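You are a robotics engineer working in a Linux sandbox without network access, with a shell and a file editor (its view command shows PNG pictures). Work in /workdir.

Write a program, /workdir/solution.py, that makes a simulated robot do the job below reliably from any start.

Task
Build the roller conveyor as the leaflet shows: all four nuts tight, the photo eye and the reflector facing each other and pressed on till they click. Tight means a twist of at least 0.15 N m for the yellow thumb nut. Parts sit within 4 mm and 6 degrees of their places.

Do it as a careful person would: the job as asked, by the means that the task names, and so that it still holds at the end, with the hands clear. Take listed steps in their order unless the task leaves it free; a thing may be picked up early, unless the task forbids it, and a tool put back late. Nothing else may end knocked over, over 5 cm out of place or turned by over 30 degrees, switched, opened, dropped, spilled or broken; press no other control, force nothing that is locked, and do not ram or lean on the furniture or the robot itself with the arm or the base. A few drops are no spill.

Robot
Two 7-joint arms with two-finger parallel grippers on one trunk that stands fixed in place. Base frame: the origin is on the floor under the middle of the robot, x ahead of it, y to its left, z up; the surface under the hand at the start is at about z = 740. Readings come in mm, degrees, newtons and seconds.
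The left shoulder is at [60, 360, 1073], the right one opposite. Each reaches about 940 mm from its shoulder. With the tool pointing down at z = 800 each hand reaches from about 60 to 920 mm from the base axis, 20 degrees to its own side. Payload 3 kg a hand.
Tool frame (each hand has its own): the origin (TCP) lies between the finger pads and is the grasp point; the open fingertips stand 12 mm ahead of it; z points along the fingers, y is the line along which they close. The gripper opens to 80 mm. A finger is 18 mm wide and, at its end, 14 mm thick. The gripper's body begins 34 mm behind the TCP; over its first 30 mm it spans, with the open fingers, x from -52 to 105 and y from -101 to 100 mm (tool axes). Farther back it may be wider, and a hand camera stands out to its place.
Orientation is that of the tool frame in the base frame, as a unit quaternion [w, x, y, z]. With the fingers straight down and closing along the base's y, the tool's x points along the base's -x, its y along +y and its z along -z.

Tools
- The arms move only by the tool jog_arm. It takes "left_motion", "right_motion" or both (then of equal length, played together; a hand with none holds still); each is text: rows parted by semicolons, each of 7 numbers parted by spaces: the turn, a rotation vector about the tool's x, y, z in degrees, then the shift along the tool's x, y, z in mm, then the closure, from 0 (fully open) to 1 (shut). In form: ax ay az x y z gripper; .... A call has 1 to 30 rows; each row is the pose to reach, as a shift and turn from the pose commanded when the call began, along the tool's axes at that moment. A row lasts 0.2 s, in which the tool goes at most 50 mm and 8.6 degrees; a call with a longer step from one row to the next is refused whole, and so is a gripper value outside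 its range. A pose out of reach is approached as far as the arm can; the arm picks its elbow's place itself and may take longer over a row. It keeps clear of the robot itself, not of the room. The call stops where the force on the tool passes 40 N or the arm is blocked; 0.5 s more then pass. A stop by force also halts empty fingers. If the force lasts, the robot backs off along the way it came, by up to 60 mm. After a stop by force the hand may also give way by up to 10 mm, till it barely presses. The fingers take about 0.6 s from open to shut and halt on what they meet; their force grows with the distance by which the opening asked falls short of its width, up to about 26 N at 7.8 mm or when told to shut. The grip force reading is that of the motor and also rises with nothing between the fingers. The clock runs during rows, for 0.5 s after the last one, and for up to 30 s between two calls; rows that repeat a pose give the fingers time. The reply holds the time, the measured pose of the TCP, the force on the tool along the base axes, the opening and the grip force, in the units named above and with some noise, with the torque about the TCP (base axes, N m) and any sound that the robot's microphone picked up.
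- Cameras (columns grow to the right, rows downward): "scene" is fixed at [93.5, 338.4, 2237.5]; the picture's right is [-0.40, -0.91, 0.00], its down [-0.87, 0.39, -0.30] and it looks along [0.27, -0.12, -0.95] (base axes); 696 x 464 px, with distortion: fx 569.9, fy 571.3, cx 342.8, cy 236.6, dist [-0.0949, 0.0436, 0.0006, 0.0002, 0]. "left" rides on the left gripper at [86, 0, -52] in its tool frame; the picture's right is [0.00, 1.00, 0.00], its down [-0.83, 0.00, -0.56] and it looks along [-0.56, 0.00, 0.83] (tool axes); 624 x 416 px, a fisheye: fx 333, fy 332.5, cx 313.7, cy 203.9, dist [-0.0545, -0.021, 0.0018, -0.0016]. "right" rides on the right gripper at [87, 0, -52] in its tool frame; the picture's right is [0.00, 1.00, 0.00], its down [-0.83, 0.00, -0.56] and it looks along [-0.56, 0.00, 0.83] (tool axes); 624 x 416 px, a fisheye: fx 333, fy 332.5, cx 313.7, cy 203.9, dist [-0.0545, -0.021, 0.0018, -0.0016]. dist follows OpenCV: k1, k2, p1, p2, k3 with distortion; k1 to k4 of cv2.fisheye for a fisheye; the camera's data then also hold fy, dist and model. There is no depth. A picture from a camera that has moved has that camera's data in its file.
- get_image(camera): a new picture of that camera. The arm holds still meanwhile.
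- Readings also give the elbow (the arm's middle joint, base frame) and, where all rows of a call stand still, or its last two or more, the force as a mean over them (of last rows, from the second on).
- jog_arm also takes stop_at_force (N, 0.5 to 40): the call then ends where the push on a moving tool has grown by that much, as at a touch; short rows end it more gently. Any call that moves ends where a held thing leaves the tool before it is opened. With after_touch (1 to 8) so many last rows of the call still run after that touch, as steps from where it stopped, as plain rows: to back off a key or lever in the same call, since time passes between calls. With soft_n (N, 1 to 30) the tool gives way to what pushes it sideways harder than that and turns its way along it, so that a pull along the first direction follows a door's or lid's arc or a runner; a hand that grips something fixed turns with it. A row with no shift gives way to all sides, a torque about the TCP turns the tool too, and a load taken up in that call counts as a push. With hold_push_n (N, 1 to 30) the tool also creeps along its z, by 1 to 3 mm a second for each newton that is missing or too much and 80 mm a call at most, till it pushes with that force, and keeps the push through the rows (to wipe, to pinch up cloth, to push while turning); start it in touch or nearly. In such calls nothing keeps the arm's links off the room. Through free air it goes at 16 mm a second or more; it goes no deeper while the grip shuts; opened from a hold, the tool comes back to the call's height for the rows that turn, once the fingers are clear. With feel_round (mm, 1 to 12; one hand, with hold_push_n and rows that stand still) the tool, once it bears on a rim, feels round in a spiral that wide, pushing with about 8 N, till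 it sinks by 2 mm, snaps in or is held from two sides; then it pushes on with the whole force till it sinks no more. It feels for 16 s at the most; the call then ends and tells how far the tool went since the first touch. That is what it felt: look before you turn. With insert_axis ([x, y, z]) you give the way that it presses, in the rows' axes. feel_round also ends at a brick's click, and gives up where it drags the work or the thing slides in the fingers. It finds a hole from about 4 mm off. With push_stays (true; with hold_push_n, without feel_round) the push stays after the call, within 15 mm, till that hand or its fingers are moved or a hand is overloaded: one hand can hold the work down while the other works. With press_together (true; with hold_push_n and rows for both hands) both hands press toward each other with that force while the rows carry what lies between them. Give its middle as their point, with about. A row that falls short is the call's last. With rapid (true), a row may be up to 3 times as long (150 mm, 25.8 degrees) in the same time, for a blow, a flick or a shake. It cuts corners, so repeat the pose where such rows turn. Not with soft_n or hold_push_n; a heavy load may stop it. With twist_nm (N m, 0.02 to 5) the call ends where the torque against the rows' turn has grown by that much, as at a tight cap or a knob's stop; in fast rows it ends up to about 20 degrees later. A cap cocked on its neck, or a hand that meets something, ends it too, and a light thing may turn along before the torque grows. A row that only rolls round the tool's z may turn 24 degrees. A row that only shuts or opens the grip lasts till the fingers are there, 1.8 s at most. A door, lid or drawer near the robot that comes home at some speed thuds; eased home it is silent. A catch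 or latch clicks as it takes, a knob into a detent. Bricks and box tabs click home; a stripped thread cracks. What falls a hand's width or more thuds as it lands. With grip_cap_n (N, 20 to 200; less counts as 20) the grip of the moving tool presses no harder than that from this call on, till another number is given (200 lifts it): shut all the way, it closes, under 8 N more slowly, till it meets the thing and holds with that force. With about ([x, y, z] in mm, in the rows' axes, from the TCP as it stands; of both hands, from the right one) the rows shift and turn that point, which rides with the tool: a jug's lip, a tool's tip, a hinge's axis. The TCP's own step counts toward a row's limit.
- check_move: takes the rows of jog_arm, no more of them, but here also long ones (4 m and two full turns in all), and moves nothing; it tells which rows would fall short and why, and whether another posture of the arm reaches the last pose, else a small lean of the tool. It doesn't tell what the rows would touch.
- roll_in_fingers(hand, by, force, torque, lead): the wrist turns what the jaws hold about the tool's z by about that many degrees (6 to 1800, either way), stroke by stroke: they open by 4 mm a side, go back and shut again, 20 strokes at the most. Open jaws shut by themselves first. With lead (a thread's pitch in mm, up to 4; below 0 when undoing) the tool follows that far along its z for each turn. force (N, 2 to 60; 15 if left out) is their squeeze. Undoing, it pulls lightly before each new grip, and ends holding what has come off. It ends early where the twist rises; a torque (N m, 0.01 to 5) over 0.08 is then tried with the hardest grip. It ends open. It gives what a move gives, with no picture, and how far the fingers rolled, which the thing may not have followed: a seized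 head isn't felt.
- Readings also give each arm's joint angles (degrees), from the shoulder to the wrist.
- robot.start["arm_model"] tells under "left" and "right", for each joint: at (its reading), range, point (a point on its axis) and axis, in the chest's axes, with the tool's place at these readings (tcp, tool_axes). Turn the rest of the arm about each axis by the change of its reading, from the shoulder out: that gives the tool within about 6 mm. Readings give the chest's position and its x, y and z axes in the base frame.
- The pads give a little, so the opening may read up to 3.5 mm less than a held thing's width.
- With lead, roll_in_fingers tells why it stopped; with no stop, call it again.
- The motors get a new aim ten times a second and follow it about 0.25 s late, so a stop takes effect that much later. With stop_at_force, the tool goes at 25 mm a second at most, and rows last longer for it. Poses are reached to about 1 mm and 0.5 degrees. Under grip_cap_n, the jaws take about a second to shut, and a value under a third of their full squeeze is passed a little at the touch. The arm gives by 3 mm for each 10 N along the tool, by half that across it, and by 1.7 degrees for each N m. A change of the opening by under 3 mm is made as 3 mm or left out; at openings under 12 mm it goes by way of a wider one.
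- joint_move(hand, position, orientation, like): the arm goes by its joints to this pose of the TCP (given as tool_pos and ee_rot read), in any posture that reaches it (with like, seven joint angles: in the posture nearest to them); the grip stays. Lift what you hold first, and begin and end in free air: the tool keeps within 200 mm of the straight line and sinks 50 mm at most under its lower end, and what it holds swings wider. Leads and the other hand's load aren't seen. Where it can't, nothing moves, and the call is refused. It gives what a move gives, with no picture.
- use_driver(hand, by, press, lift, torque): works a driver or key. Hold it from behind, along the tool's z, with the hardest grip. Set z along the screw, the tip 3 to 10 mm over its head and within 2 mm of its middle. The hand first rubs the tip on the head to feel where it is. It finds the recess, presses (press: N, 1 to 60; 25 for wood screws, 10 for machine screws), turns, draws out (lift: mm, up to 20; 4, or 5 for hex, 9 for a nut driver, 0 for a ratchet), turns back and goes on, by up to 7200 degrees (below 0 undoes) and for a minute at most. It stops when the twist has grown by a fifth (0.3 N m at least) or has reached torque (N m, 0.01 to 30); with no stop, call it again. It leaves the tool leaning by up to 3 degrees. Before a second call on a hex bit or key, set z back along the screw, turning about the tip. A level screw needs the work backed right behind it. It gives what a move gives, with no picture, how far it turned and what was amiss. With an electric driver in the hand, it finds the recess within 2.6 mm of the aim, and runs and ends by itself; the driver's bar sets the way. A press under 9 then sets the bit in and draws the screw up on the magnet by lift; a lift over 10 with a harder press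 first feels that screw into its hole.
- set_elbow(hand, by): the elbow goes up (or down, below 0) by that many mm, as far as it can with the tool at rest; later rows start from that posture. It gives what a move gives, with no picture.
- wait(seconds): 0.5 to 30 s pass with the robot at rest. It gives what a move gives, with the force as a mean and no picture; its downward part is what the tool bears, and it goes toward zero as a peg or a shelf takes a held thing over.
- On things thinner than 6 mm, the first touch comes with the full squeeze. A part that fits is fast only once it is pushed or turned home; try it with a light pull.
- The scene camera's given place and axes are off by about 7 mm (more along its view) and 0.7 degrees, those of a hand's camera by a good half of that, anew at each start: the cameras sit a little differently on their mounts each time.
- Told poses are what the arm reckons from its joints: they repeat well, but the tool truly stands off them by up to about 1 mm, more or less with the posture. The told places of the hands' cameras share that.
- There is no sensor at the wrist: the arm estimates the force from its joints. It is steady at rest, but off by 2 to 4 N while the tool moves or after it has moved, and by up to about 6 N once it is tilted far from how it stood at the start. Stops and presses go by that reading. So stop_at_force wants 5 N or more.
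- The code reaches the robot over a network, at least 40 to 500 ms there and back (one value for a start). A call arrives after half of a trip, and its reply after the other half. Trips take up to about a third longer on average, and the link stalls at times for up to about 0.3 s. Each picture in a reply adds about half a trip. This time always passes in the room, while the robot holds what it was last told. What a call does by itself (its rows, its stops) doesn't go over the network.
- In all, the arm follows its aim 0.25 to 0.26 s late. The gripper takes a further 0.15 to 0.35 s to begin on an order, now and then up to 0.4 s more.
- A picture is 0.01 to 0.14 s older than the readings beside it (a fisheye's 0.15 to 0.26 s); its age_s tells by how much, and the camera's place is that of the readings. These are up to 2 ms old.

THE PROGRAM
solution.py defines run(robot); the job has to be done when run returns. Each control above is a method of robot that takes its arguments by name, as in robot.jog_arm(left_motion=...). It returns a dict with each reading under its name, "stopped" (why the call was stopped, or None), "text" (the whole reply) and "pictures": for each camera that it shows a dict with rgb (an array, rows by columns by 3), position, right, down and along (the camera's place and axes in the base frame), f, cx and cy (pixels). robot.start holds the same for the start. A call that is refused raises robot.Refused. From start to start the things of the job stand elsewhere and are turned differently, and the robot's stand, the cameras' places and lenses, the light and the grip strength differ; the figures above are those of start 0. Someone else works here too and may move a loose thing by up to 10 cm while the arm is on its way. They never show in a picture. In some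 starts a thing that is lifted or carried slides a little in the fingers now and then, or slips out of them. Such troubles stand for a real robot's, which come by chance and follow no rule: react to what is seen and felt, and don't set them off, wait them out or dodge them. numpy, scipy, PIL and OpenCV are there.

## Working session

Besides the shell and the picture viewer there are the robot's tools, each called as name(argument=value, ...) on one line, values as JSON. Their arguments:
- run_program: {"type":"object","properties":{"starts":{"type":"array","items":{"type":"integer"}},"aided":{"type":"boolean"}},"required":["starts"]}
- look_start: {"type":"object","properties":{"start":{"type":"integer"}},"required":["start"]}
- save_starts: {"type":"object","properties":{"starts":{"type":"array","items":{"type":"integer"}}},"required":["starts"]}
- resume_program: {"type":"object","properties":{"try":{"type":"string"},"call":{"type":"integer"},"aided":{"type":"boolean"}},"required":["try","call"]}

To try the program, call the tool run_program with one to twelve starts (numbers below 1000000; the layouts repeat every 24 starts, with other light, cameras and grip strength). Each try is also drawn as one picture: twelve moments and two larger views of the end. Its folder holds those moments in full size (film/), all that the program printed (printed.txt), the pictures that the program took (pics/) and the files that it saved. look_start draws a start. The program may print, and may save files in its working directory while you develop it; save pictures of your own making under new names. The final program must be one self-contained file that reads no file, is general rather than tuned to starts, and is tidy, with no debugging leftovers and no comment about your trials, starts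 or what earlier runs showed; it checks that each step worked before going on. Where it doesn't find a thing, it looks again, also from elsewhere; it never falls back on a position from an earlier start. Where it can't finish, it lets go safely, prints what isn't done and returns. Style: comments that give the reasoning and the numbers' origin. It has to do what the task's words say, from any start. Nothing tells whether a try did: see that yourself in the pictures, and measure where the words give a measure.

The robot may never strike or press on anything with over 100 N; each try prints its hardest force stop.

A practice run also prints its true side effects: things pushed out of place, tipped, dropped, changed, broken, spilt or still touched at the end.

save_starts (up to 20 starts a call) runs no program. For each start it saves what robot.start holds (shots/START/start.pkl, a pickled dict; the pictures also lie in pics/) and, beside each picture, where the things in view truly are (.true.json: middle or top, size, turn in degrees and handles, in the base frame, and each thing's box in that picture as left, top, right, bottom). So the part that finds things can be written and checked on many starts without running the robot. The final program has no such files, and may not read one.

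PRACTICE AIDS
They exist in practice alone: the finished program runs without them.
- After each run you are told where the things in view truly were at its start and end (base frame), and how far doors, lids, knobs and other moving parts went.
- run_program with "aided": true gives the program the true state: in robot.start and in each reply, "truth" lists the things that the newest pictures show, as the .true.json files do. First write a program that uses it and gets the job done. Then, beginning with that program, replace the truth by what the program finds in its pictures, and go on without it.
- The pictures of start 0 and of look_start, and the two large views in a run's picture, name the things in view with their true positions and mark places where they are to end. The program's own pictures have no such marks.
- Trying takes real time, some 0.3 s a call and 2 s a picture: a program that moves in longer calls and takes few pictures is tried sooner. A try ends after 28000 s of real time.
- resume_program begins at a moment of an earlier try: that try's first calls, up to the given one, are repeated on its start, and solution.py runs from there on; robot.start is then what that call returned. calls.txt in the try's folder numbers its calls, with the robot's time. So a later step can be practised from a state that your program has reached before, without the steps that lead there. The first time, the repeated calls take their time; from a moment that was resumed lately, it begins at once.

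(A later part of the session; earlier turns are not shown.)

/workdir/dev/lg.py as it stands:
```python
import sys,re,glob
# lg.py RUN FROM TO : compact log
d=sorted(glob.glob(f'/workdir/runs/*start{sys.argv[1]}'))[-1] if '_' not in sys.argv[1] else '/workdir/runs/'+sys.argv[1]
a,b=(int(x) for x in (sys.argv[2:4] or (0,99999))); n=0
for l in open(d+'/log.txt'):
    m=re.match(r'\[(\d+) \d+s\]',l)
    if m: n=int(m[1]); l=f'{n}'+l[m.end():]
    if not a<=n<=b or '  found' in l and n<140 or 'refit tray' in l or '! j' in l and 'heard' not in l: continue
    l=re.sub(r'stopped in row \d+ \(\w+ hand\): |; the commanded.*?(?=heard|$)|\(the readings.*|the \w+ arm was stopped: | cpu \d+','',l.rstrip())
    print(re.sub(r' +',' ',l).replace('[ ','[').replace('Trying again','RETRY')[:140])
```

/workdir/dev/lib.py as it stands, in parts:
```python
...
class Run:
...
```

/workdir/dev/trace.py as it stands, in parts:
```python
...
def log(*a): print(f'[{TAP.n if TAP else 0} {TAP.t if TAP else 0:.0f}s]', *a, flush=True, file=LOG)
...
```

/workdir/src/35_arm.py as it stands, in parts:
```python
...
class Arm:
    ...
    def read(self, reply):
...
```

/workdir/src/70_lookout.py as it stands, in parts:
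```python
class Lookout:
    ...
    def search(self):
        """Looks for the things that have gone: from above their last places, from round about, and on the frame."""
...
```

View /workdir/view/q.png

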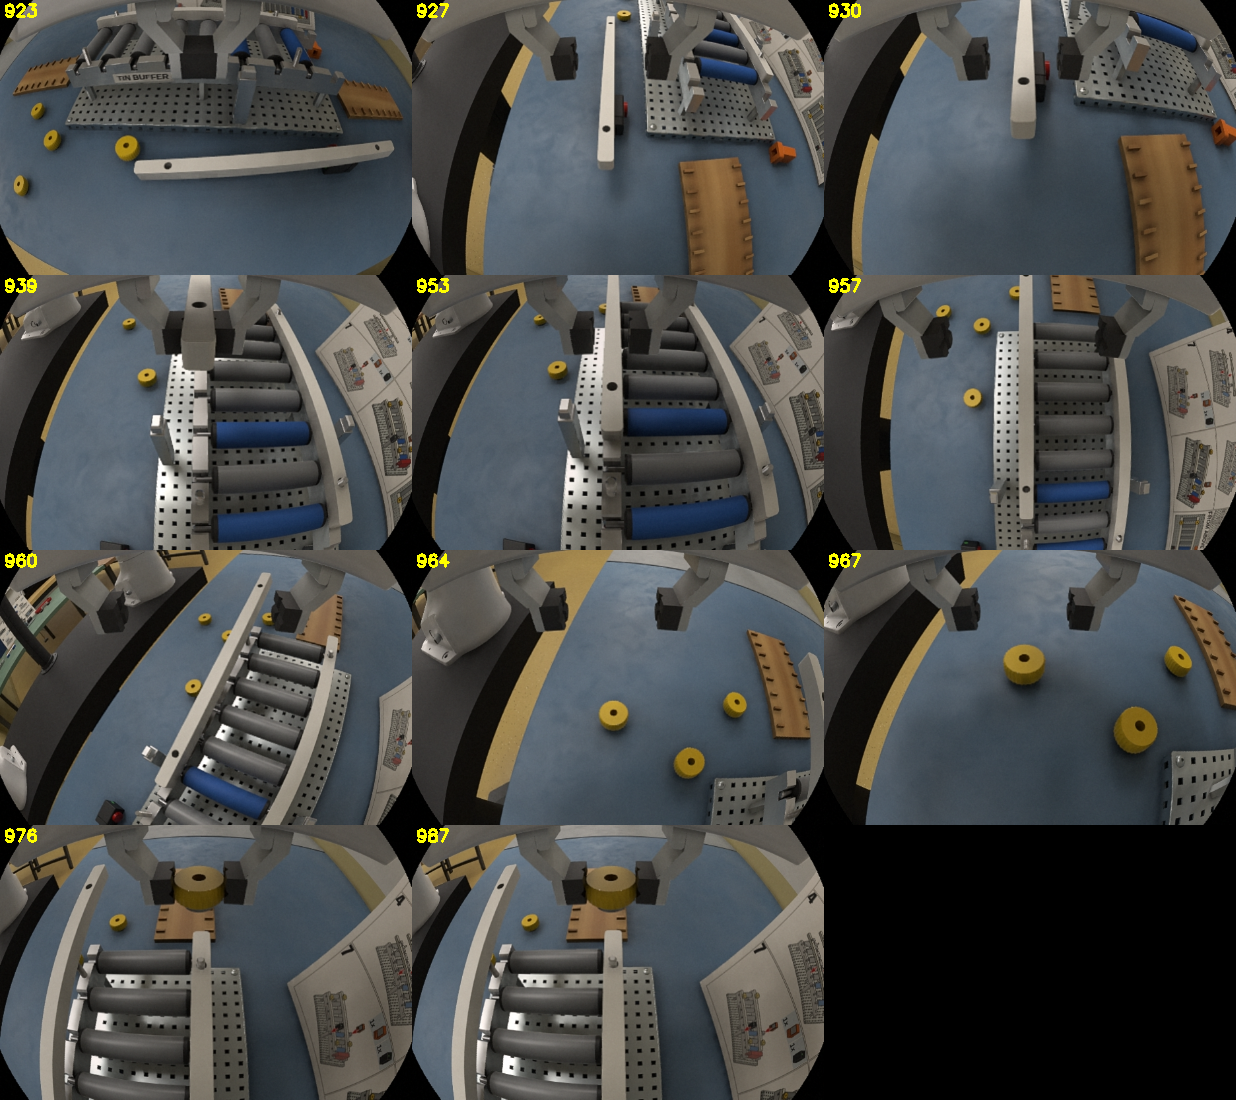

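```bash
cd /workdir; cat src/45_shapes.py; cat dev/trace.py | head -120
```

```text
class Prism:
    """A convex piece of a part: its face planes, and sample points on its edges and faces."""

    def __init__(self, outline, low, high, colour, T=np.eye(4)):
        a = np.c_[outline, np.zeros(len(outline))]
        b = np.roll(a, -1, 0)
        side = np.cross(b - a, Z) / norm(b - a)[:, None]
        edges, faces = [], []           # (point, tangent, one face's normal, the other's), (point, normal)

        def steps(length, spacing):
            n = max(int(length / spacing), 1)
            return (np.arange(n) + 0.5) / n

        marks = np.diff(np.r_[0, np.cumsum(norm(b - a))] // 3)      # about one edge point in 3 mm all round
        for i, n in enumerate(side):
            length = norm(b[i] - a[i])
            if high - low > 1:
                edges += [(a[i] + Z * (low + s * (high - low)), Z, side[i - 1], n) for s in steps(high - low, 3)]
                if length > 5 or (i % 3 == 0 and len(a) > 8):
                    faces += [(a[i] + t * (b[i] - a[i]) + Z * (low + s * (high - low)), n)
                              for s in steps(high - low, 5) for t in steps(length, 5)]
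            for z, cap in ((low, -Z), (high, Z)) if marks[i] or high - low < 1 else ():
                edges += [(a[i] + t * (b[i] - a[i]) + z * Z, (b[i] - a[i]) / length, n, cap) for t in steps(length, 3)]
        corner, span = a.min(0), a.max(0) - a.min(0)
        for p in (corner + span * (s, t, 0) for s in steps(span[0], 4) for t in steps(span[1], 4)):
            if (((p - a) * side).sum(1) < -1).all():
                faces += [(p + low * Z, -Z), (p + high * Z, Z)]
        self.edges, self.faces = np.array(edges) @ T[:3, :3].T, np.array(faces).reshape(-1, 2, 3) @ T[:3, :3].T
        self.edges[:, 0] += T[:3, 3]
        self.faces[:, 0] += T[:3, 3]
        self.normals = np.vstack([side, -Z, Z]) @ T[:3, :3].T
        self.offsets = np.r_[(side * a).sum(1), -low, high] + self.normals @ T[:3, 3]
        self.colour = colour
        middle, half = T @ pose(corner + span / 2 + Z * (low + high) / 2), (span + Z * (high - low)) / 2
        # Two crossed boxes cover a thick drum more closely than one.
        cuts = [(1, 0.71, 1), (0.71, 1, 1)] if len(a) > 8 and half[0] > 9 and half[2] > 2 else [(1, 1, 1)]
        self.boxes = Boxes((middle, half * cut) for cut in cuts if half.min() > 0.5)

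    def hides(self, eye, points):
        room, rate = self.offsets - 0.02 - self.normals @ eye, (points - eye) @ self.normals.T + 1e-9
        t = room / rate
        enter, leave = np.where(rate < 0, t, 0).max(1), np.where(rate > 0, t, 9).min(1)
        return (enter < leave) & (enter < 0.999)


def block(xs, ys, zs, colour, bevel=0.0):
    corners = np.array([(xs[0], ys[0]), (xs[1], ys[0]), (xs[1], ys[1]), (xs[0], ys[1])], float)
    if bevel:
        corners = [c + bevel * unit(corners[(i + d) % 4] - c) for i, c in enumerate(corners) for d in (-1, 1)]
    return Prism(corners, *zs, colour)


def drum(radius, axis, span, colour, at=(0, 0, 0)):
    angle = np.arange(30) * np.pi / 15
    R = np.eye(3) if axis is Z else rot(Y, 90)
    return Prism(radius * np.c_[np.cos(angle), np.sin(angle)], *span, colour, pose(at, R))


class Shape:
    """A part's form as prisms. Those thinner than a millimetre are marks on it, such as the mouth of a hole."""

    def __init__(self, *pieces):
        self.pieces = pieces
        self.boxes = sum((p.boxes for p in pieces), Boxes())
        self.edges = np.vstack([p.edges for p in pieces])
        self.faces = np.vstack([p.faces for p in pieces])
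        self.edge_colour = np.concatenate([np.full(len(p.edges), p.colour) for p in pieces])
        self.face_colour = np.concatenate([np.full(len(p.faces), p.colour) for p in pieces])

    def open_to(self, view, T, points, screens):
        eye = apply(inv(T), view.eye)
        seen = view.sees(apply(T, points) + 0.8 * unit(view.eye - T[:3, 3]), screens)
        for piece in self.pieces:
            seen &= ~piece.hides(eye, points)
        return seen

    def outline(self, view, T, screens):
        """The edge points that show: place, outward direction in the picture, and the colour inside the rim."""
        p, tangent, one, other = self.edges.transpose(1, 0, 2)
        toward = unit(apply(inv(T), view.eye) - p)
        a, b = (one * toward).sum(1), (other * toward).sum(1)
        rim = (a > 0) != (b > 0)
        crease = (np.minimum(a, b) > 0.25) & ((one * other).sum(1) < 0.5)
        keep = np.flatnonzero(rim | crease)
        keep = keep[self.open_to(view, T, p[keep], screens)]
        uv = view.project(apply(T, p[keep]))
        along = unit(view.project(apply(T, p[keep] + 0.1 * tangent[keep])) - uv)
        normal = along[:, ::-1] * (1, -1)
        outward = view.project(apply(T, p[keep] + 0.1 * (one + other)[keep])) - uv
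        normal *= np.sign((normal * outward).sum(1) + 1e-12)[:, None]
        return p[keep], normal, self.edge_colour[keep] * rim[keep]

    def exposure(self, view, T, screens):
        """The share of the part's near side that the picture shows."""
        p, n = self.faces.transpose(1, 0, 2)
        facing = p[(unit(apply(inv(T), view.eye) - p) * n).sum(1) > 0.3]
        return self.open_to(view, T, facing, screens).mean()

    def likeness(self, views, T, screens=None, alone=False, shaded=False):
        """How well the part's colours show where it would be (0 to 1).

        alone: and not all round it too. shaded: under the hand, where white may look grey and grey black."""
        found, colours = [np.zeros(0)], [np.zeros(0, int)]
        for view in views:
            p, n = self.faces.transpose(1, 0, 2)
            keep = np.flatnonzero(((unit(apply(inv(T), view.eye) - p) * n).sum(1) > 0.3) & (self.face_colour != ANY))
            keep = keep[self.open_to(view, T, p[keep], screens)]
            for colour in set(self.face_colour[keep]):
                mine = p[keep[self.face_colour[keep] == colour]]
                tint = view.tint[PLAIN if shaded and colour in (GREY, WHITE) else colour]
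                found.append(view.sample(tint, view.project(apply(T, mine))[None])[0])
                colours.append(np.full(len(mine), colour))
            if alone:
                p, normal, colour = self.outline(view, T, screens)
                main = self.pieces[0].colour
                beyond = view.project(apply(T, p)) + normal * 3 * view.focal / norm(view.eye - T[:3, 3])
                if (colour == main).any():
                    found.append(1 - view.sample(view.tint[main], beyond[None, colour == main])[0])
                    colours.append(np.full(len(found[-1]), ANY))
        found, colours = np.concatenate(found), np.concatenate(colours)
        if not len(found):
            return 0.0
        # Small patches of another colour, like the lens, tell a part's ends apart, so they count for more.
        weight = 1 / np.sqrt(np.bincount(colours)[colours] + 5)
        return float(found @ weight / weight.sum())


def fit(shape, T, views, doubt, axes=np.eye(3), screens=None, trust=0.0):
    """Moves a shape from the pose T till its edges lie on those of the pictures.

    doubt is how far T may be off along and about `axes` (mm, degrees; 0 holds it fixed). Returns the
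    pose and how well it shows there (0 to 1), by the share of edge points that found an edge and by
    the colours. Shade and glare change colours, so the more trust that it is there, the less they count."""
    doubt = np.array(doubt, float)
    free = np.flatnonzero(doubt)
    centre = pose(T[:3, 3], axes)
    dice = np.random.default_rng(0)

    def posed(x):
        change = np.zeros(6)
        change[free] = x * doubt[free]
        return centre @ nudge(change) @ inv(centre) @ T

    x, share = np.zeros(len(free)), 0.0
    for width in (1.0, 0.3, 0.0, 0.0):
        traces = [(view, *shape.outline(view, posed(x), screens)) for view in views]
        traces = [t for t in traces if len(t[1]) > 3]
        if sum(len(t[1]) for t in traces) < 12:
            return T, 0.0
        here, near = posed(x), [posed(x + 0.01 * e) for e in np.eye(len(x))]
        slopes = np.vstack([np.stack([((view.project(apply(N, p)) - view.project(apply(here, p))) * normal).sum(1)
                                      for N in near], 1) for view, p, normal, _ in traces]) / 0.01
        reach = int(np.clip(2.5 * width * np.percentile(norm(slopes), 90), 4, 60))
        strength, evidence = (np.vstack(e) for e in zip(*(
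            across_edges(view, view.project(apply(here, p)), normal, colour, reach) for view, p, normal, colour in traces)))
        rows = np.arange(len(slopes))
        if width:
            # A random search that narrows round its best guesses is not caught by a stray edge nearby.
            step, spread = np.zeros(len(x)), np.full(len(x), width)
            for _ in range(5):
                blur = max(0.25 * np.median(norm(slopes * spread)), 0.6)
                profile = ndimage.gaussian_filter1d(evidence, 2 * blur, axis=1) * np.sqrt(1 + blur * blur)
                tries = step + spread * dice.standard_normal((500, len(x)))
                at = np.clip(np.rint(2 * (tries @ slopes.T + reach)).astype(int), 0, 4 * reach)
                score = profile[rows, at].mean(1) - 0.004 * ((x + tries) ** 2).sum(1)
                best = tries[np.argsort(-score)[:20]]
                step, spread = best[:6].mean(0), 0.3 * spread + 0.8 * best.std(0)
        else:
            offsets = np.arange(-2 * reach, 2 * reach + 1) / 2
            peak = np.clip((strength * np.exp(-offsets ** 2 / 8)).argmax(1), 3, len(offsets) - 4)
            hill = strength[rows[:, None], peak[:, None] + np.arange(-3, 4)]
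            hill = np.maximum(hill - 0.5 * hill.max(1, keepdims=True), 1e-6)
            miss = offsets[peak] + hill @ np.arange(-3, 4) / 2 / hill.sum(1)
            sure, step = np.clip(evidence[rows, peak], 0, 1), np.zeros(len(x))
            for _ in range(6):
                # Neighbouring points err together, so each counts as if it were good to only 2 pixels.
                weight = sure / (1 + ((miss - slopes @ step) / 0.6) ** 2) / 4
                step = np.linalg.solve(slopes.T @ (weight[:, None] * slopes) + np.eye(len(x)), slopes.T @ (weight * miss) - x)
            share = float(((np.abs(miss - slopes @ step) < 1.2) & (sure > 0.2)).mean())
        x = x + step
    return posed(x), np.sqrt(share * (trust + (1 - trust) * shape.likeness(views, posed(x), screens, shaded=trust > 0)))


def across_edges(view, uv, normal, colours, reach):
    """On lines across the edge points, in half pixels: the picture's slope, and the evidence for this edge."""
    lines = uv[:, None] + np.arange(-2 * reach - 3, 2 * reach + 4)[:, None] / 2 * normal[:, None]
    rgb = view.sample(view.smooth, lines)
    strength = norm(rgb[:, 4:-2] - rgb[:, 2:-4])
    evidence = strength / (strength + 0.05 * (norm(rgb[:, 3:-3]) + 60))
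    for colour in set(colours) - {ANY}:
        mine = colours == colour
        tint = view.sample(view.tint[colour], lines[mine])
        evidence[mine] = 0.7 * evidence[mine] + 0.6 * (tint[:, :-6] - tint[:, 6:])
    return strength, evidence * view.inside(lines[:, 3:-3])


# ---- development tracing ----
import pickle, time, os, sys, traceback, io
np.set_printoptions(suppress=True, precision=1, linewidth=200)
cv2.setNumThreads(1)
KINDS = {k.name: k for k in PARTS + (TRAY,)}
class Tap:
    def __init__(s, robot):
        s.r, s.start, s.Refused, s.n, s.truth, s.t = robot, robot.start, robot.Refused, 0, {}, 0
        s.f = open('replies.pkl', 'wb'); s.keep('start', {}, robot.start)
    def keep(s, name, args, o):
        if isinstance(o, dict):
            s.t = o.get('t', s.t)
            o = dict(o, pictures={k: {a: b for a, b in v.items() if a != 'rgb'} for k, v in o['pictures'].items()})
        pickle.dump((name, args, o), s.f); s.f.flush()
    def __getattr__(s, name):
        def call(**a):
            s.n += 1
            if s.n > BUDGET: raise RuntimeError('call budget spent')
            try: o = getattr(s.r, name)(**a)
            except s.Refused as e:
                log('REFUSED', name, e); s.keep(name, a, str(e)); raise
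            s.keep(name, a, o)
            heard = [l for l in o['text'].split('\n') if l.startswith('heard')]
            if heard or (o['stopped'] and 'as much as was asked' not in o['stopped']): log('  !', name, (o['stopped'] or '')[:150], *heard)
            return o
        return call
TAP = None; B = None; LOG = None; BUDGET = 1450
def log(*a): print(f'[{TAP.n if TAP else 0} {TAP.t if TAP else 0:.0f}s]', *a, flush=True, file=LOG)
def six(T): return np.r_[T[:3, 3], turn_vector(T[:3, :3])]
def at(T): return '(%.0f,%.0f,%.0f)' % tuple(T[:3, 3])
def wrap_method(cls, name, before=None, after=None):
    f = getattr(cls, name)
    def g(*a, **k):
        c = before(*a, **k) if before else None
        r = f(*a, **k)
        if after: after(r, c, *a, **k)
        return r
    setattr(cls, name, g)
class Pick(pickle.Pickler):
    def persistent_id(s, o):
        return ('kind', o.name) if isinstance(o, Kind) else ('robot',) if isinstance(o, Tap) else None
class Unpick(pickle.Unpickler):
    def persistent_load(s, i): return KINDS[i[1]] if i[0] == 'kind' else TAP
    def find_class(s, m, n): return globals()[n] if m in ('<run_path>', '__main__', 'builtins') and n in globals() else super().find_class(m, n)
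def snapshot():
    site = B.site
    d = {k: (v.items if isinstance(v, Boxes) else v) for k, v in vars(site).items() if k not in ('loose', 'mounted', 'lost', 'doubts', 'steps')}
    things = lambda ts: [dict(vars(t), kind=t.kind.name) for t in ts]
    arms = [{k: v for k, v in vars(a).items() if k not in ('robot', 'kin', 'reply', 'load')} | {'load': site.loose.index(a.load) if a.load in site.loose else None} for a in B.arms]
    with open('snaps.pkl', 'ab') as f:
        pickle.dump(dict(n=TAP.n, site=d, loose=things(site.loose), mounted=things(site.mounted), lost=things(site.lost), arms=arms), f)
def keep_view(r, c, arm):
    r.n = TAP.n; r.side = arm.side
    with open('views.pkl', 'ab') as f: pickle.dump(dict(n=TAP.n, side=arm.side, T=r.T, tool=r.tool, opening=r.opening, neutral=r.neutral, grip=arm.grip if arm.load else None, load=arm.load and arm.load.kind.name), f)
wrap_method(Arm, 'look', after=keep_view)
def stock(r, c, self, *a): log('  missing', {k.name: n for k, n in self.site.missing().items() if n}, 'cpu %.0f' % time.process_time())
wrap_method(Lookout, 'add_things', lambda self, *a, **k: snapshot(), lambda r, c, self, *a, **k: stock(r, c, self))
wrap_method(Lookout, 'identify', after=lambda r, c, self, *a: setattr(self, 'last', r))
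def admitted(r, c, self, kind, *a):
    T, score = self.last
    new = len(self.site.loose) > c[0]
    if new: t = self.site.loose[-1]; t.score = score; log('  found', kind.name, at(t.T), '%.0f' % heading(level_frame(t.T)[:3, 0]), 'up', t.T[2, :3], '%.2f' % score, 'checked' * (TAP.n > c[1]))
    elif TAP.n > c[1]: log('  rejected', kind.name, at(T), '%.2f' % score)
wrap_method(Lookout, 'admit', lambda self, *a: (len(self.site.loose), TAP.n), admitted)
wrap_method(Lookout, 'calibrate', after=lambda r, c, self, arm, side: log('calib', arm.side, six(inv(arm.told_mount) @ arm.mount), arm.bias, self.site.plate[:3, 3]))
wrap_method(Lookout, 'measure_bench', after=lambda r, c, self, v: log('bench', apply(inv(self.site.plate), self.site.bench[0][:3, 3]), self.site.bench[1]))
def refreshed(r, c, self, views, *a):
    for t, T in c:
        if t not in self.site.loose: log('  gone', t.kind.name, at(T))
        elif apart(t.T, T)[0] > 1.5 or apart(t.T, T)[1] > 2: log('  refit', t.kind.name, at(T), (t.T - T)[:3, 3], '%.1f' % apart(t.T, T)[1])
wrap_method(Lookout, 'refresh', lambda self, *a: [(t, t.T) for t in self.site.loose], refreshed)
wrap_method(Lookout, 'sight_load', lambda self, arm, v: arm.grip, lambda r, c, self, arm, v: log('  load' if r else '  LOAD UNSEEN', (arm.grip - c)[:3, 3], turn_vector(arm.grip[:3, :3] @ c[:3, :3].T)))
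wrap_method(Lookout, 'sight_frame', after=lambda r, c, self, v, o: r is o and log('  frame not registered'))
wrap_method(Lookout, 'sight_seat', after=lambda r, c, self, t, *a: log('  seat', t.kind.name, (r[0] - t.T)[:3, 3], turn_vector(r[0][:3, :3] @ t.T[:3, :3].T), '%.2f' % r[1]))
wrap_method(Builder, 'pick', lambda self, m: log('PICK', m.arm.side, m.thing.kind.name, at(m.thing.T), '->', 'other hand' if isinstance(m, Handover) else at(m.target), 'lean %.0f cost %.1f cpu %.0f' % (lean(m.take), m.cost, time.process_time())))
wrap_method(Builder, 'push', lambda self, m: log('PUSH', m.arm.side, m.thing.kind.name, at(m.thing.T), m.stroke, 'lean %.0f cost %.1f cpu %.0f' % (lean(m.start), m.cost, time.process_time())))
def wrap_static(cls, name, after):
    f = getattr(cls, name)
    def g(*a, **k):
        r = f(*a, **k); after(r, *a, **k); return r
    setattr(cls, name, staticmethod(g))
wrap_static(Builder, 'engage', lambda r, arm, hand: log('  insert', r, (arm.T - hand)[:3, 3], 'F', arm.force, 'stop' if arm.reply['stopped'] else ''))
wrap_static(Builder, 'tighten', lambda r, arm: log('  tight', r, at(arm.T)))
wrap_method(Arm, 'feel_in', lambda self, f: self.T, lambda r, c, self, f: log('  felt', (self.T - c)[:3, 3], self.force, self.reply['text'].split('chest axes')[1].split('\n', 1)[1].replace('\n', ' | ')[:300], self.reply['stopped']))
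wrap_method(Arm, 'wring', after=lambda r, c, self: log('  twist %.2f' % r))
wrap_method(Builder, 'put_down', lambda self, arm, T: log('  put down at', at(T)))
_fill = Builder.fill
def fill(self, *a):
    try: _fill(self, *a)
    except GivenUp as e:
        log('GIVEN UP', e); FAILS.append(str(e))
        raise
FAILS = []; Builder.fill = fill
wrap_method(Builder, 'recover', lambda self: snapshot())
_run = run
def run(robot):
    global TAP, B, LOG
    LOG = open('log.txt', 'w'); out, sys.stdout = sys.stdout, LOG
    TAP = Tap(robot)
    if RESUME:
        g = dict(globals()); exec('import glob,json,re\nnp.set_printoptions' + open('/workdir/dev/lib.py').read().split('np.set_printoptions')[1], g)
        old = g['Run'](RESUME[0]); B = old.builder(RESUME[1]); TAP.n = RESUME[1]; open('origin.txt', 'w').write(old.d.split('/')[-1])
        for a in B.arms:
            a.robot = TAP
            if B.n != RESUME[1]: a.read([r[2] for r in old.replies[:RESUME[1] + 1] if r and 'left_ee_rot' in r[2]][-1]); a.aim = a.T.copy(); a.load = None
        B.lookout.take_bearings = lambda: None; B.site.steps = leaflet_steps([5, 7], 1)
        stock0 = B.lookout.take_stock; B.lookout.take_stock = lambda *a: a and stock0(*a)
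    else: B = Builder(TAP)
    try:
        if MODE == 'survey':
            steps = B.lookout.take_bearings(); B.lookout.take_stock(); snapshot()
        elif MODE == 'full':
            cls = Builder; globals()['Builder'] = lambda r: B
            _run(TAP)
        else: experiment(B)
    except Exception: traceback.print_exc(file=sys.stdout)
    log('end cpu %.0f' % time.process_time())
    sys.stdout = out; L = open('log.txt').read().split('\n')
```

```bash
cd /workdir; python - <<'E'
import glob,re,collections,numpy as np
S=collections.defaultdict(list);F=collections.defaultdict(list)
for f in sorted(glob.glob('runs/0[23]*/log.txt')):
    if int(f.split('/')[1][:3])<28: continue
    for l in open(f):
        m=re.search(r'  seat (.*?) \[(.*?)\] \[(.*?)\] ([\d.]+)',l)
        if m: S[m[1]].append((float(m[4]),f.split('/')[1],l.split(']')[0]))
        m=re.search(r'  found (.*?) \(.*\] ([\d.]+)',l)
        if m: F[m[1]].append((float(m[2]),f.split('/')[1],l.split(']')[0]))
for D in (S,F):
  for k,v in D.items():
    v.sort(); print(k,len(v),np.percentile([x[0] for x in v],[0,2,5,25,50,90]).round(2), v[:8] if k=='guide rail' else '')
  print()
E
for s in 55 97; do echo == $s; python dev/lg.py 034_start$s | cut -c1-120 | grep -v "load \[\|insert True\|refit" | head -150; done
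```

```text
reflector 29 [0.71 0.72 0.74 0.8  0.86 0.91] 
photo eye 27 [0.8  0.8  0.8  0.83 0.91 0.95] 
blue roller 64 [0.82 0.83 0.83 0.87 0.89 0.92] 
grey roller 209 [0.69 0.73 0.75 0.81 0.83 0.9 ] 
guide rail 77 [0.61 0.63 0.63 0.87 0.98 1.  ] [(0.61, '031_start51', '[743 1839s'), (0.62, '031_start71', '[729 1944s'), (0.63, '031_start57', '[832 2183s'), (0.63, '031_start60', '[810 1763s'), (0.63, '031_start70', '[762 1715s'), (0.67, '034_start101', '[960 1513s'), (0.72, '031_start51', '[746 1844s'), (0.72, '031_start51', '[746 1844s')]
thumb nut 115 [0.88 0.9  0.91 0.93 0.94 0.97] 
end stop 26 [0.91 0.92 0.94 0.96 0.96 0.98] 

photo eye 37 [0.71 0.72 0.72 0.79 0.82 0.89] 
guide rail 78 [0.68 0.72 0.74 0.78 0.85 0.95] [(0.68, '031_start57', '[1207 2821s'), (0.71, '034_start98', '[594 994s'), (0.73, '031_start60', '[864 1849s'), (0.73, '034_start101', '[116 151s'), (0.74, '034_start55', '[115 183s'), (0.74, '034_start99', '[117 157s'), (0.75, '031_start55', '[115 184s'), (0.75, '034_start101', '[575 872s')]
end stop 46 [0.82 0.85 0.86 0.9  0.96 0.99] 
reflector 31 [0.68 0.68 0.71 0.84 0.87 0.93] 
thumb nut 135 [0.79 0.85 0.9  0.93 0.95 0.97] 
blue roller 55 [0.69 0.72 0.74 0.77 0.78 0.81] 
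grey roller 176 [0.7  0.72 0.74 0.79 0.82 0.87] 
tray 48 [0.73 0.78 0.83 0.86 0.88 0.95] 

== 55
21 calib left [0.8 -3.9 -9.3 -0.2 -0.2 -0.1] [0. 0. -0.3] [514.9 5. 751.3]
47 calib right [0.4 2.3 7.9 -0.3 0.3 -0.1] [0.7 0.6 -1.5] [514.9 5. 751.3]
56 bench [71. 4. -11.3] [347. 598. 0.]
115 missing {}
115 PICK right blue roller (557,-297,759) -> (515,-35,802) lean 0 cost 0.8
129 DROP blue roller (521,-66,880) plate [5.6 -71.4 128.5]
RETRY: dropped on purpose
151 rejected blue roller (535,-72,759) 0.41
151 missing {'blue roller': 1}
155 missing {'blue roller': 1}
158 missing {'blue roller': 1}
161 missing {'blue roller': 1}
164 missing {'blue roller': 1}
176 missing {'blue roller': 1}
176 missing {'blue roller': 1}
176 missing {'blue roller': 1}
176 PICK left blue roller (493,235,752) -> (515,-35,802) lean 3 cost 0.8
201 seat blue roller [0.1 0.5 -0.9] [0. -0.2 0. ] 0.90
255 missing {'blue roller': 1}
323 rejected blue roller (504,-82,759) 0.35
332 rejected blue roller (509,-34,754) 0.00
332 missing {'blue roller': 1}
387 missing {'blue roller': 1}
387 GIVEN UP no blue roller is to be seen
387 PICK right grey roller (621,-450,751) -> (515,3,802) lean 0 cost 0.5
413 seat grey roller [0.5 0. 0.2] [-0. 0.8 0.3] 0.81
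413 PICK left grey roller (596,457,751) -> (515,-73,802) lean 0 cost 0.5
RETRY: the left arm fell short: the force on the tool changed by as much as was asked
431 put down at (680,290,751)
458 found grey roller (680,289,751) 120 up [0. -0. 1.] 0.84
458 missing {'blue roller': 1}
458 PICK right grey roller (468,-455,751) -> (515,-73,802) lean 0 cost 0.6
RETRY: the right arm fell short: the force on the tool changed by as much as was asked
477 put down at (680,-280,751)
504 found grey roller (679,-279,751) 60 up [0. 0. 1.] 0.79
504 missing {'blue roller': 1}
504 PICK right grey roller (679,-279,751) -> (515,-73,802) lean 0 cost 1.4
RETRY: the right arm fell short: out of reach
522 put down at (680,-280,751)
RETRY: the right arm fell short: out of reach
523 put down at (680,-280,751)
549 found grey roller (680,-279,749) -120 up [-0. -0. 1.] 0.79
549 missing {'blue roller': 1}
549 PICK left grey roller (680,289,751) -> (515,-73,802) lean 0 cost 1.5
RETRY: the left arm fell short: out of reach
570 put down at (455,425,751)
RETRY: the left arm fell short: out of reach
571 put down at (455,245,751)
597 found grey roller (456,245,751) 150 up [0. -0. 1.] 0.86
597 missing {'blue roller': 1}
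597 PICK right grey roller (349,271,751) -> (515,-73,802) lean 8 cost 1.6
RETRY: the right arm fell short: out of reach
618 put down at (350,245,751)
RETRY: the right arm fell short: out of reach
619 put down at (785,-280,751)
650 found grey roller (786,-280,751) 60 up [0. 0. 1.] 0.82
650 missing {'blue roller': 1}
650 PICK left grey roller (357,438,751) -> (515,-73,802) lean 0 cost 2.0
RETRY: the left arm fell short: out of reach
674 put down at (680,290,751)
RETRY: the left arm fell short: out of reach
675 put down at (680,290,751)
702 found grey roller (679,288,751) 120 up [0. -0. 1.] 0.87
702 missing {'blue roller': 1}
702 PICK right grey roller (574,-213,759) -> (515,-73,802) lean 0 cost 2.2
RETRY: the right arm fell short: the force on the tool changed by as much as was asked
722 put down at (350,245,751)
757 found grey roller (348,245,751) 150 up [-0. -0. 1.] 0.82 checked
757 missing {'blue roller': 1}
757 PICK right grey roller (348,245,751) -> (515,-73,802) lean 8 cost 2.0
RETRY: the right arm fell short: out of reach
777 put down at (455,-295,751)
RETRY: the right arm fell short: out of reach
778 put down at (455,-295,751)
803 found grey roller (455,-295,751) 30 up [-0. 0. 1.] 0.86
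803 missing {'blue roller': 1}
803 PICK right grey roller (786,-280,751) -> (515,-73,802) lean 0 cost 2.5
RETRY: the right arm fell short: out of reach
825 put down at (785,-280,751)
RETRY: the right arm fell short: out of reach
826 put down at (710,-385,751)
852 found grey roller (710,-385,751) 30 up [0. -0. 1.] 0.83
852 missing {'blue roller': 1}
852 PICK left grey roller (679,288,751) -> (515,-73,802) lean 0 cost 2.6
RETRY: the left arm fell short: out of reach
875 put down at (695,350,751)
RETRY: the left arm fell short: out of reach
876 put down at (365,365,751)
904 found grey roller (365,364,751) 1 up [-0. 0. 1.] 0.81
904 missing {'blue roller': 1}
904 PICK right grey roller (681,-279,751) -> (515,-73,802) lean 0 cost 3.6
RETRY: the right arm fell short: the force on the tool changed by as much as was asked
923 put down at (755,-280,751)
959 found grey roller (756,-280,751) 60 up [0. -0. 1.] 0.83
959 missing {'blue roller': 1}
959 PICK left grey roller (455,245,751) -> (515,-73,802) lean 0 cost 3.6
RETRY: the left arm fell short: out of reach
980 put down at (740,305,751)
RETRY: the left arm fell short: out of reach
981 put down at (680,290,751)
1011 found grey roller (680,289,751) 120 up [0. -0. 1.] 0.83
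1011 missing {'blue roller': 1}
1011 PICK right grey roller (455,-295,751) -> (515,-73,802) lean 8 cost 4.4
RETRY: the right arm fell short: out of reach
1031 put down at (455,245,751)
RETRY: the right arm fell short: out of reach
1032 put down at (650,-340,751)
1057 found grey roller (651,-341,751) 60 up [0. 0. 1.] 0.80
1057 missing {'blue roller': 1}
1057 PICK right grey roller (710,-385,751) -> (515,-73,802) lean 0 cost 4.6
RETRY: the right arm fell short: the force on the tool changed by as much as was asked
1074 put down at (815,-355,751)
1102 found grey roller (816,-355,751) 30 up [0. -0. 1.] 0.83
1102 missing {'blue roller': 1}
1102 PICK right grey roller (756,-280,751) -> (515,-73,802) lean 0 cost 4.6
RETRY: the right arm fell short: out of reach
1123 GIVEN UP the grey roller could not be mounted
1123 put down at (335,-100,751)
RETRY: the right arm fell short: out of reach
1124 put down at (455,-460,751)
1150 found grey roller (456,-460,751) 30 up [-0. 0. 1.] 0.80
1150 missing {'blue roller': 1}
1150 PICK left grey roller (680,289,751) -> (515,41,802) lean 0 cost 5.6
1176 seat grey roller [0.3 0.5 0.1] [-0. 0.5 0.2] 0.80
1176 PICK right grey roller (816,-354,751) -> (515,79,802) lean 0 cost 5.5
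1206 seat grey roller [0.4 -0.2 0.1] [-0. 0.7 -0.1] 0.85
1206 PICK right grey roller (652,-340,751) -> (515,117,802) lean 0 cost 5.6
1236 seat grey roller [-0.6 -0.1 -0.5] [0. -0.3 0.1] 0.89
1236 PICK right grey roller (456,-460,751) -> (515,155,802) lean 0 cost 6.6
1262 seat grey roller [-0.9 -0.1 -0.5] [0. -0.3 -0.2] 0.92
1262 PICK left guide rail (290,-36,748) -> (567,22,818) lean 0 cost 0.4
1279 DROP guide rail (489,44,879) plate [-26.2 38.9 128.1]
RETRY: dropped on purpose
1300 rejected guide rail (485,-2,748) 0.00
1300 missing {'guide rail': 1, 'blue roller': 1}
1304 missing {'guide rail': 1, 'blue roller': 1}
1307 missing {'guide rail': 1, 'blue roller': 1}
1310 missing {'guide rail': 1, 'blue roller': 1}
1315 missing {'guide rail': 1, 'blue roller': 1}
1337 found guide rail (478,0,819) -90 up [0. 1. -0.] 0.83 checked
1349 rejected blue roller (514,-60,767) 0.47
1349 missing {'blue roller': 1}
1360 rejected blue roller (520,-80,759) 0.49
1360 missing {'blue roller': 1}
1370 rejected blue roller (514,-59,766) 0.49
1370 missing {'blue roller': 1}
1370 PUSH right guide rail (373,28,748) [-26.9 -1.8 0. ] lean 14 cost 1.7
1387 PICK left guide rail (348,27,748) -> (567,22,818) lean 0 cost 0.5
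1406 frame not registered
1416 seat guide rail [0.2 0.5 -0.4] [0.3 0.1 0.1] 0.99
== 97
21 calib left [2.8 1.6 -5.4 0.2 -0.1 -0.2] [0. 0. -0.2] [615.3 4.6 751.3]
47 calib right [3.2 0.6 3.3 -0.2 -0.1 -0.1] [-0.6 0.1 -1.6] [615.3 4.6 751.3]
56 bench [72. 4. -11.3] [346. 598. 0.]
121 missing {}
121 PICK left blue roller (405,263,751) -> (615,-35,802) lean 15 cost 0.5
150 seat blue roller [0.5 -0.2 -0.2] [0. 0.5 -0.1] 0.90
150 PUSH right blue roller (606,-186,751) [-122.7 -8.3 0. ] lean 10 cost 3.3
168 PICK right blue roller (487,-190,751) -> (615,-111,802) lean 0 cost 0.8
191 seat blue roller [0.9 -0.6 -0.4] [0. 0.4 -0.1] 0.89
191 PICK right grey roller (712,-461,751) -> (615,3,802) lean 0 cost 0.5
218 seat grey roller [0.6 -0. -0.2] [0. 0.5 -0. ] 0.82
218 PICK left grey roller (488,471,751) -> (615,-73,802) lean 0 cost 0.5
243 seat grey roller [0.7 0.9 0.3] [0. 0.9 0. ] 0.86
243 PICK left grey roller (806,358,751) -> (615,41,802) lean 0 cost 0.5
272 seat grey roller [0. 0.8 0. ] [0. 0.9 -0.1] 0.90
272 PICK right grey roller (473,-405,751) -> (615,79,802) lean 0 cost 0.6
302 seat grey roller [-0.2 -0.4 -0.4] [0. 0.5 -0.1] 0.84
302 PICK right grey roller (398,-278,751) -> (616,117,802) lean 0 cost 1.3
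329 seat grey roller [0.3 0.9 -0.2] [0. 0.6 0. ] 0.83
329 PUSH left grey roller (726,109,751) [9. 172.8 0. ] lean 22 cost 4.5
347 PICK left grey roller (729,277,751) -> (616,155,802) lean 0 cost 1.1
361 DROP grey roller (694,270,860) plate [78. 265.8 108.6]
362 ! jog_arm heard: thud
RETRY: dropped on purpose
373 found grey roller (730,233,751) 49 up [0. 0. 1.] 0.84
373 missing {}
373 PUSH left grey roller (730,233,751) [-11.4 9.8 0. ] lean 22 cost 5.2
387 PICK left grey roller (725,239,751) -> (616,155,802) lean 8 cost 2.4
417 seat grey roller [-0.1 0.8 0. ] [0. 0.8 -0.1] 0.87
417 PICK right guide rail (417,-20,748) -> (667,21,818) lean 0 cost 0.3
434 DROP guide rail (510,-42,880) plate [-105.1 -46.9 128.4]
RETRY: dropped on purpose
456 found guide rail (441,-20,746) -83 up [0. 1. 0.] 0.86 checked
456 missing {}
456 PICK right guide rail (441,-20,746) -> other hand lean 0 cost 6.1
480 put down at (420,50,748)
495 PICK right guide rail (420,48,748) -> (667,21,818) lean 0 cost 1.3
515 frame not registered
529 seat guide rail [0.2 -0.5 -1. ] [-0.2 0. -0.1] 0.99
529 PUSH right guide rail (488,9,748) [-52.9 3.9 0. ] lean 14 cost 2.2
543 PICK left guide rail (441,14,748) -> (563,22,818) lean 0 cost 0.3
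569 seat guide rail [0.3 0.1 -0.8] [0.1 0.1 -0.2] 0.99
569 PICK left thumb nut (515,210,748) -> (668,135,834) lean 0 cost 0.0
600 ! roll_in_fingers the twist at the wrist rose to the torque asked for
610 twist 0.18
611 ! roll_in_fingers the twist at the wrist rose to the torque asked for
621 twist 0.21
621 tight True (666,135,840)
626 seat thumb nut [-0.1 1.4 0.3] [-0.4 0.6 -0. ] 0.95
626 PICK right thumb nut (459,197,748) -> (667,-93,834) lean 0 cost 0.0
643 DROP thumb nut (505,132,860) plate [-110.2 127.6 108.7]
644 ! jog_arm heard: thud
RETRY: dropped on purpose
655 missing {'thumb nut': 1}
658 missing {'thumb nut': 1}
661 missing {'thumb nut': 1}
664 missing {'thumb nut': 1}
667 missing {'thumb nut': 1}
679 missing {'thumb nut': 1}
679 missing {'thumb nut': 1}
679 missing {'thumb nut': 1}
679 PICK right thumb nut (382,188,748) -> (667,-93,834) lean 0 cost 0.0
706 ! roll_in_fingers the twist at the wrist rose to the torque asked for
716 twist 0.25
716 tight True (667,-92,842)
721 seat thumb nut [-1.1 -0.1 0.5] [0.3 -0.5 0. ] 0.94
721 PICK left thumb nut (555,378,748) -> (564,136,834) lean 0 cost 0.0
751 ! roll_in_fingers the twist at the wrist rose to the torque asked for
761 twist 0.36
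761 tight True (563,136,842)
766 seat thumb nut [-0.7 1.2 0.4] [-0.3 -0.2 -0. ] 0.93
822 missing {'thumb nut': 1}
877 missing {'thumb nut': 1}
928 missing {'thumb nut': 1}
928 GIVEN UP no thumb nut is to be seen
928 PUSH right end stop (734,-97,764) [-6.3 -67.7 0. ] lean 10 cost 3.0
942 PICK right end stop (729,-161,764) -> (615,-145,812) lean 15 cost 1.6
956 DROP end stop (673,-159,900) plate [58.4 -163.7 149.1]
RETRY: dropped on purpose
978 found end stop (627,-231,761) -36 up [0. 1. 0.2] 0.90 checked
978 missing {'thumb nut': 1}
978 PUSH right end stop (627,-231,761) [23.1 31.4 0. ] lean 10 cost 8.1
992 gone end stop (648,-203,761)
1010 found end stop (667,-218,760) -35 up [0. 1. 0.2] 0.82 checked
1010 missing {'thumb nut': 1}
1010 PICK right photo eye (500,-230,752) -> (435,5,752) lean 0 cost 0.0
1021 put down at (435,5,752)
1035 PICK right reflector (545,-318,752) -> (435,-100,752) lean 0 cost 0.0
1046 put down at (435,-100,752)
1060 PUSH right end stop (667,-218,760) [-8.6 -12.3 0. ] lean 10 cost 4.2
1075 PUSH right end stop (662,-225,761) [8.5 12.4 0. ] lean 0 cost 4.2
1089 PUSH right end stop (670,-217,760) [-8.4 -12.4 0. ] lean 10 cost 4.3
1103 PUSH right end stop (665,-225,760) [-8.3 -12.5 0. ] lean 10 cost 4.4
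1117 PUSH right end stop (660,-232,761) [21.6 32.5 0. ] lean 0 cost 4.4
1131 gone end stop (680,-202,760)
1149 found end stop (700,-216,759) -31 up [0.1 1. 0.2] 0.85 checked
1149 missing {'thumb nut': 1}
1149 PUSH right end stop (700,-216,759) [-7.7 -12.8 0. ] lean 10 cost 7.8
1163 PUSH right end stop (695,-224,760) [-7.7 -12.9 0. ] lean 0 cost 4.2
1177 PUSH right end stop (689,-233,761) [-7.7 -12.9 0. ] lean 0 cost 4.1
1191 PUSH right end stop (684,-242,761) [7.5 13. 0. ] lean 0 cost 4.0
1205 PUSH right end stop (688,-234,760) [11.2 24.6 0. ] lean 0 cost 4.4
1219 PUSH right end stop (702,-215,759) [111.4 -52.2 0. ] lean 10 cost 10.3
RETRY: there is no room to push the end stop
1247 found end stop (703,-214,759) -27 up [0.1 1. 0.2] 0.87 checked
1247 missing {'thumb nut': 1}
1247 PUSH right end stop (703,-214,759) [109.9 -55.3 0. ] lean 14 cost 10.5
1262 PUSH right end stop (809,-269,759) [-12.1 -24.1 0. ] lean 0 cost 6.1
1276 PUSH right end stop (799,-290,759) [6.7 13.4 0. ] lean 0 cost 5.8
RETRY: the end stop does not lie as it did
1305 rejected end stop (793,-289,750) 0.65
1316 rejected end stop (794,-289,750) 0.60
1316 missing {'end stop': 1, 'thumb nut': 1}
1330 rejected end stop (794,-289,750) 0.63
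1341 rejected end stop (794,-289,750) 0.58
1341 missing {'end stop': 1, 'thumb nut': 1}
1355 rejected end stop (794,-289,750) 0.65
1366 rejected end stop (794,-289,750) 0.60
1366 missing {'end stop': 1, 'thumb nut': 1}
1381 rejected end stop (799,-292,750) 0.64
1381 missing {'end stop': 1, 'thumb nut': 1}
1395 rejected end stop (799,-292,750) 0.64
1406 rejected end stop (799,-291,750) 0.59
1406 missing {'end stop': 1, 'thumb nut': 1}
1420 missing {'end stop': 1, 'thumb nut': 1}
1420 missing {'end stop': 1, 'thumb nut': 1}
1420 missing {'end stop': 1, 'thumb nut': 1}
1484 rejected end stop (801,-287,750) 0.60
1484 missing {'end stop': 1, 'thumb nut': 1}
1545 rejected end stop (800,-288,750) 0.58
1545 missing {'end stop': 1, 'thumb nut': 1}
1611 rejected end stop (802,-287,750) 0.70
1621 rejected end stop (797,-283,750) 0.60
1631 rejected end stop (803,-286,750) 0.67
1631 missing {'end stop': 1, 'thumb nut': 1}
1631 GIVEN UP no end stop is to be seen
1631 PICK right reflector (436,-101,752) -> (435,-100,752) lean 0 cost 4.5
1641 put down at (435,-100,752)
1655 PICK right reflector (435,-100,752) -> (700,-36,837) lean 30 cost 4.4
1674 frame not registered
1681 ! jog_arm it sank and bears again, or is held from two sidesheard: snap
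1681 felt [-0.5 -0.6 -6.7] [-1.6 -2.7 2.6] heard: snap | it sank and bears again, or is held from two sides
1686 seat reflector [-0.5 -0.9 -0.7] [0.1 -0. 0.2] 0.79
1686 PICK left photo eye (436,5,752) -> (435,5,752) lean 0 cost 4.9
1698 put down at (435,5,752)
1714 PICK right photo eye (436,5,752) -> (530,-35,837) lean 45 cost 4.2
1731 DROP photo eye (518,-33,900) plate [-97.4 -37.4 148.9]
RETRY: dropped on purpose
1743 found thumb nut (470,160,748) -0 up [0. 0. -1.] 0.91
1743 found photo eye (377,-170,752) 110 up [-0. -1. 0.] 0.79
```

```bash
cd /workdir; cat > dev/q.py <<'E'
exec(open('dev/lib.py').read())
R=Run('034_start55')
for n in range(516,527):
    name,a,o=R.replies[n]
    print(n,name,{k:(v[-60:] if isinstance(v,str) else v) for k,v in a.items()})
    if 'right_tool_pos' in o: print('     ',o['right_tool_pos'],o['right_ft_force'],o['right_width'],o['stopped'], [l for l in o['text'].split('\n') if not re.match('(left|right|t:|chest)',l)])
E
OMP_NUM_THREADS=1 python dev/q.py
```

```text
516 jog_arm {'right_motion': ' -56.052 1.000; 0.000 0.000 0.000 0.000 -0.000 -84.078 1.000'}
      [677.9, -279.4, 861.5] [-0.5, -1.2, -1.6] 21.0 None []
517 joint_move {'hand': 'right', 'position': [595.5190219247567, -176.72569801668317, 866.756548073978], 'orientation': [np.float64(-0.0012442857041585803), np.float64(-0.2593539120281319), np.float64(0.9657814001920352), np.float64(-0.0005358282398360203)], 'like': [18.925739692518665, 21.033112725969662, -0.0032550973372624686, 123.6918220394843, -0.08359682774949695, 35.42007536859288, -11.085227166411158]}
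      [595.6, -176.6, 866.9] [0.5, -1.6, 0.0] 21.0 None []
518 joint_move {'hand': 'right', 'position': [514.3694430176023, -73.52538908394922, 870.5785553539076], 'orientation': [np.float64(-4.947216990325061e-25), np.float64(-3.6759230194672004e-05), np.float64(0.9999999993243796), np.float64(-4.9697323719504275e-23)], 'like': [32.23037752978092, 16.802609575100792, 0.00012488211156717354, 129.88147652523486, 0.0037720996984859276, 33.314487031599725, 32.21078472859915]}
      [514.5, -73.3, 870.7] [-0.4, -1.7, -0.1] 21.0 None []
519 wait {'seconds': 0.5}
      [514.6, -73.3, 870.6] [-0.9, -1.5, 0.4] 21.0 None []
520 get_image {'camera': 'right'}
521 jog_arm {'right_motion': '35.938 1.000; -0.039 -0.054 0.055 -0.214 -0.052 44.922 1.000', 'stop_at_force': 12}
      [515.1, -72.2, 830.1] [-1.7, -0.1, 9.4] 21.0 None []
522 jog_arm {'right_motion': '0.114 -0.101 -0.039 0.310 -0.828 1.665 1.000'}
      [515.6, -73.1, 830.4] [-2.5, 0.2, 12.4] 21.0 None []
523 jog_arm {'right_motion': '-13.333 1.000; 0.000 0.000 0.000 -0.054 -0.026 -20.000 1.000'}
      [514.1, -74.0, 843.6] [0.1, 0.1, -1.2] 21.0 None []
524 jog_arm {'right_motion': '-13.333 1.000; 0.000 0.000 0.000 -0.054 -0.026 -20.000 1.000'}
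      [514.5, -73.7, 864.1] [0.5, -1.7, -0.9] 21.0 None []
525 jog_arm {'right_motion': '-18.936 1.000; 0.000 0.000 0.000 -0.102 -0.050 -37.873 1.000'}
      [514.6, -73.8, 902.0] [2.1, -0.8, 1.5] 21.0 None []
526 joint_move {'hand': 'right', 'position': [596.2316453203937, -177.3271502680702, 902.528577754964], 'orientation': [np.float64(0.001244478101050413), np.float64(-0.2588245107112365), np.float64(0.9659224563034667), np.float64(-0.0014602527254866924)], 'like': [18.87289345706769, 16.908791438103616, -0.00779253533923077, 123.53170299307696, -0.2710626435338882, 39.427344497618705, -10.938661935080635]}
      [596.2, -177.7, 902.0] [0.6, -0.3, 0.0] 21.0 None []
```

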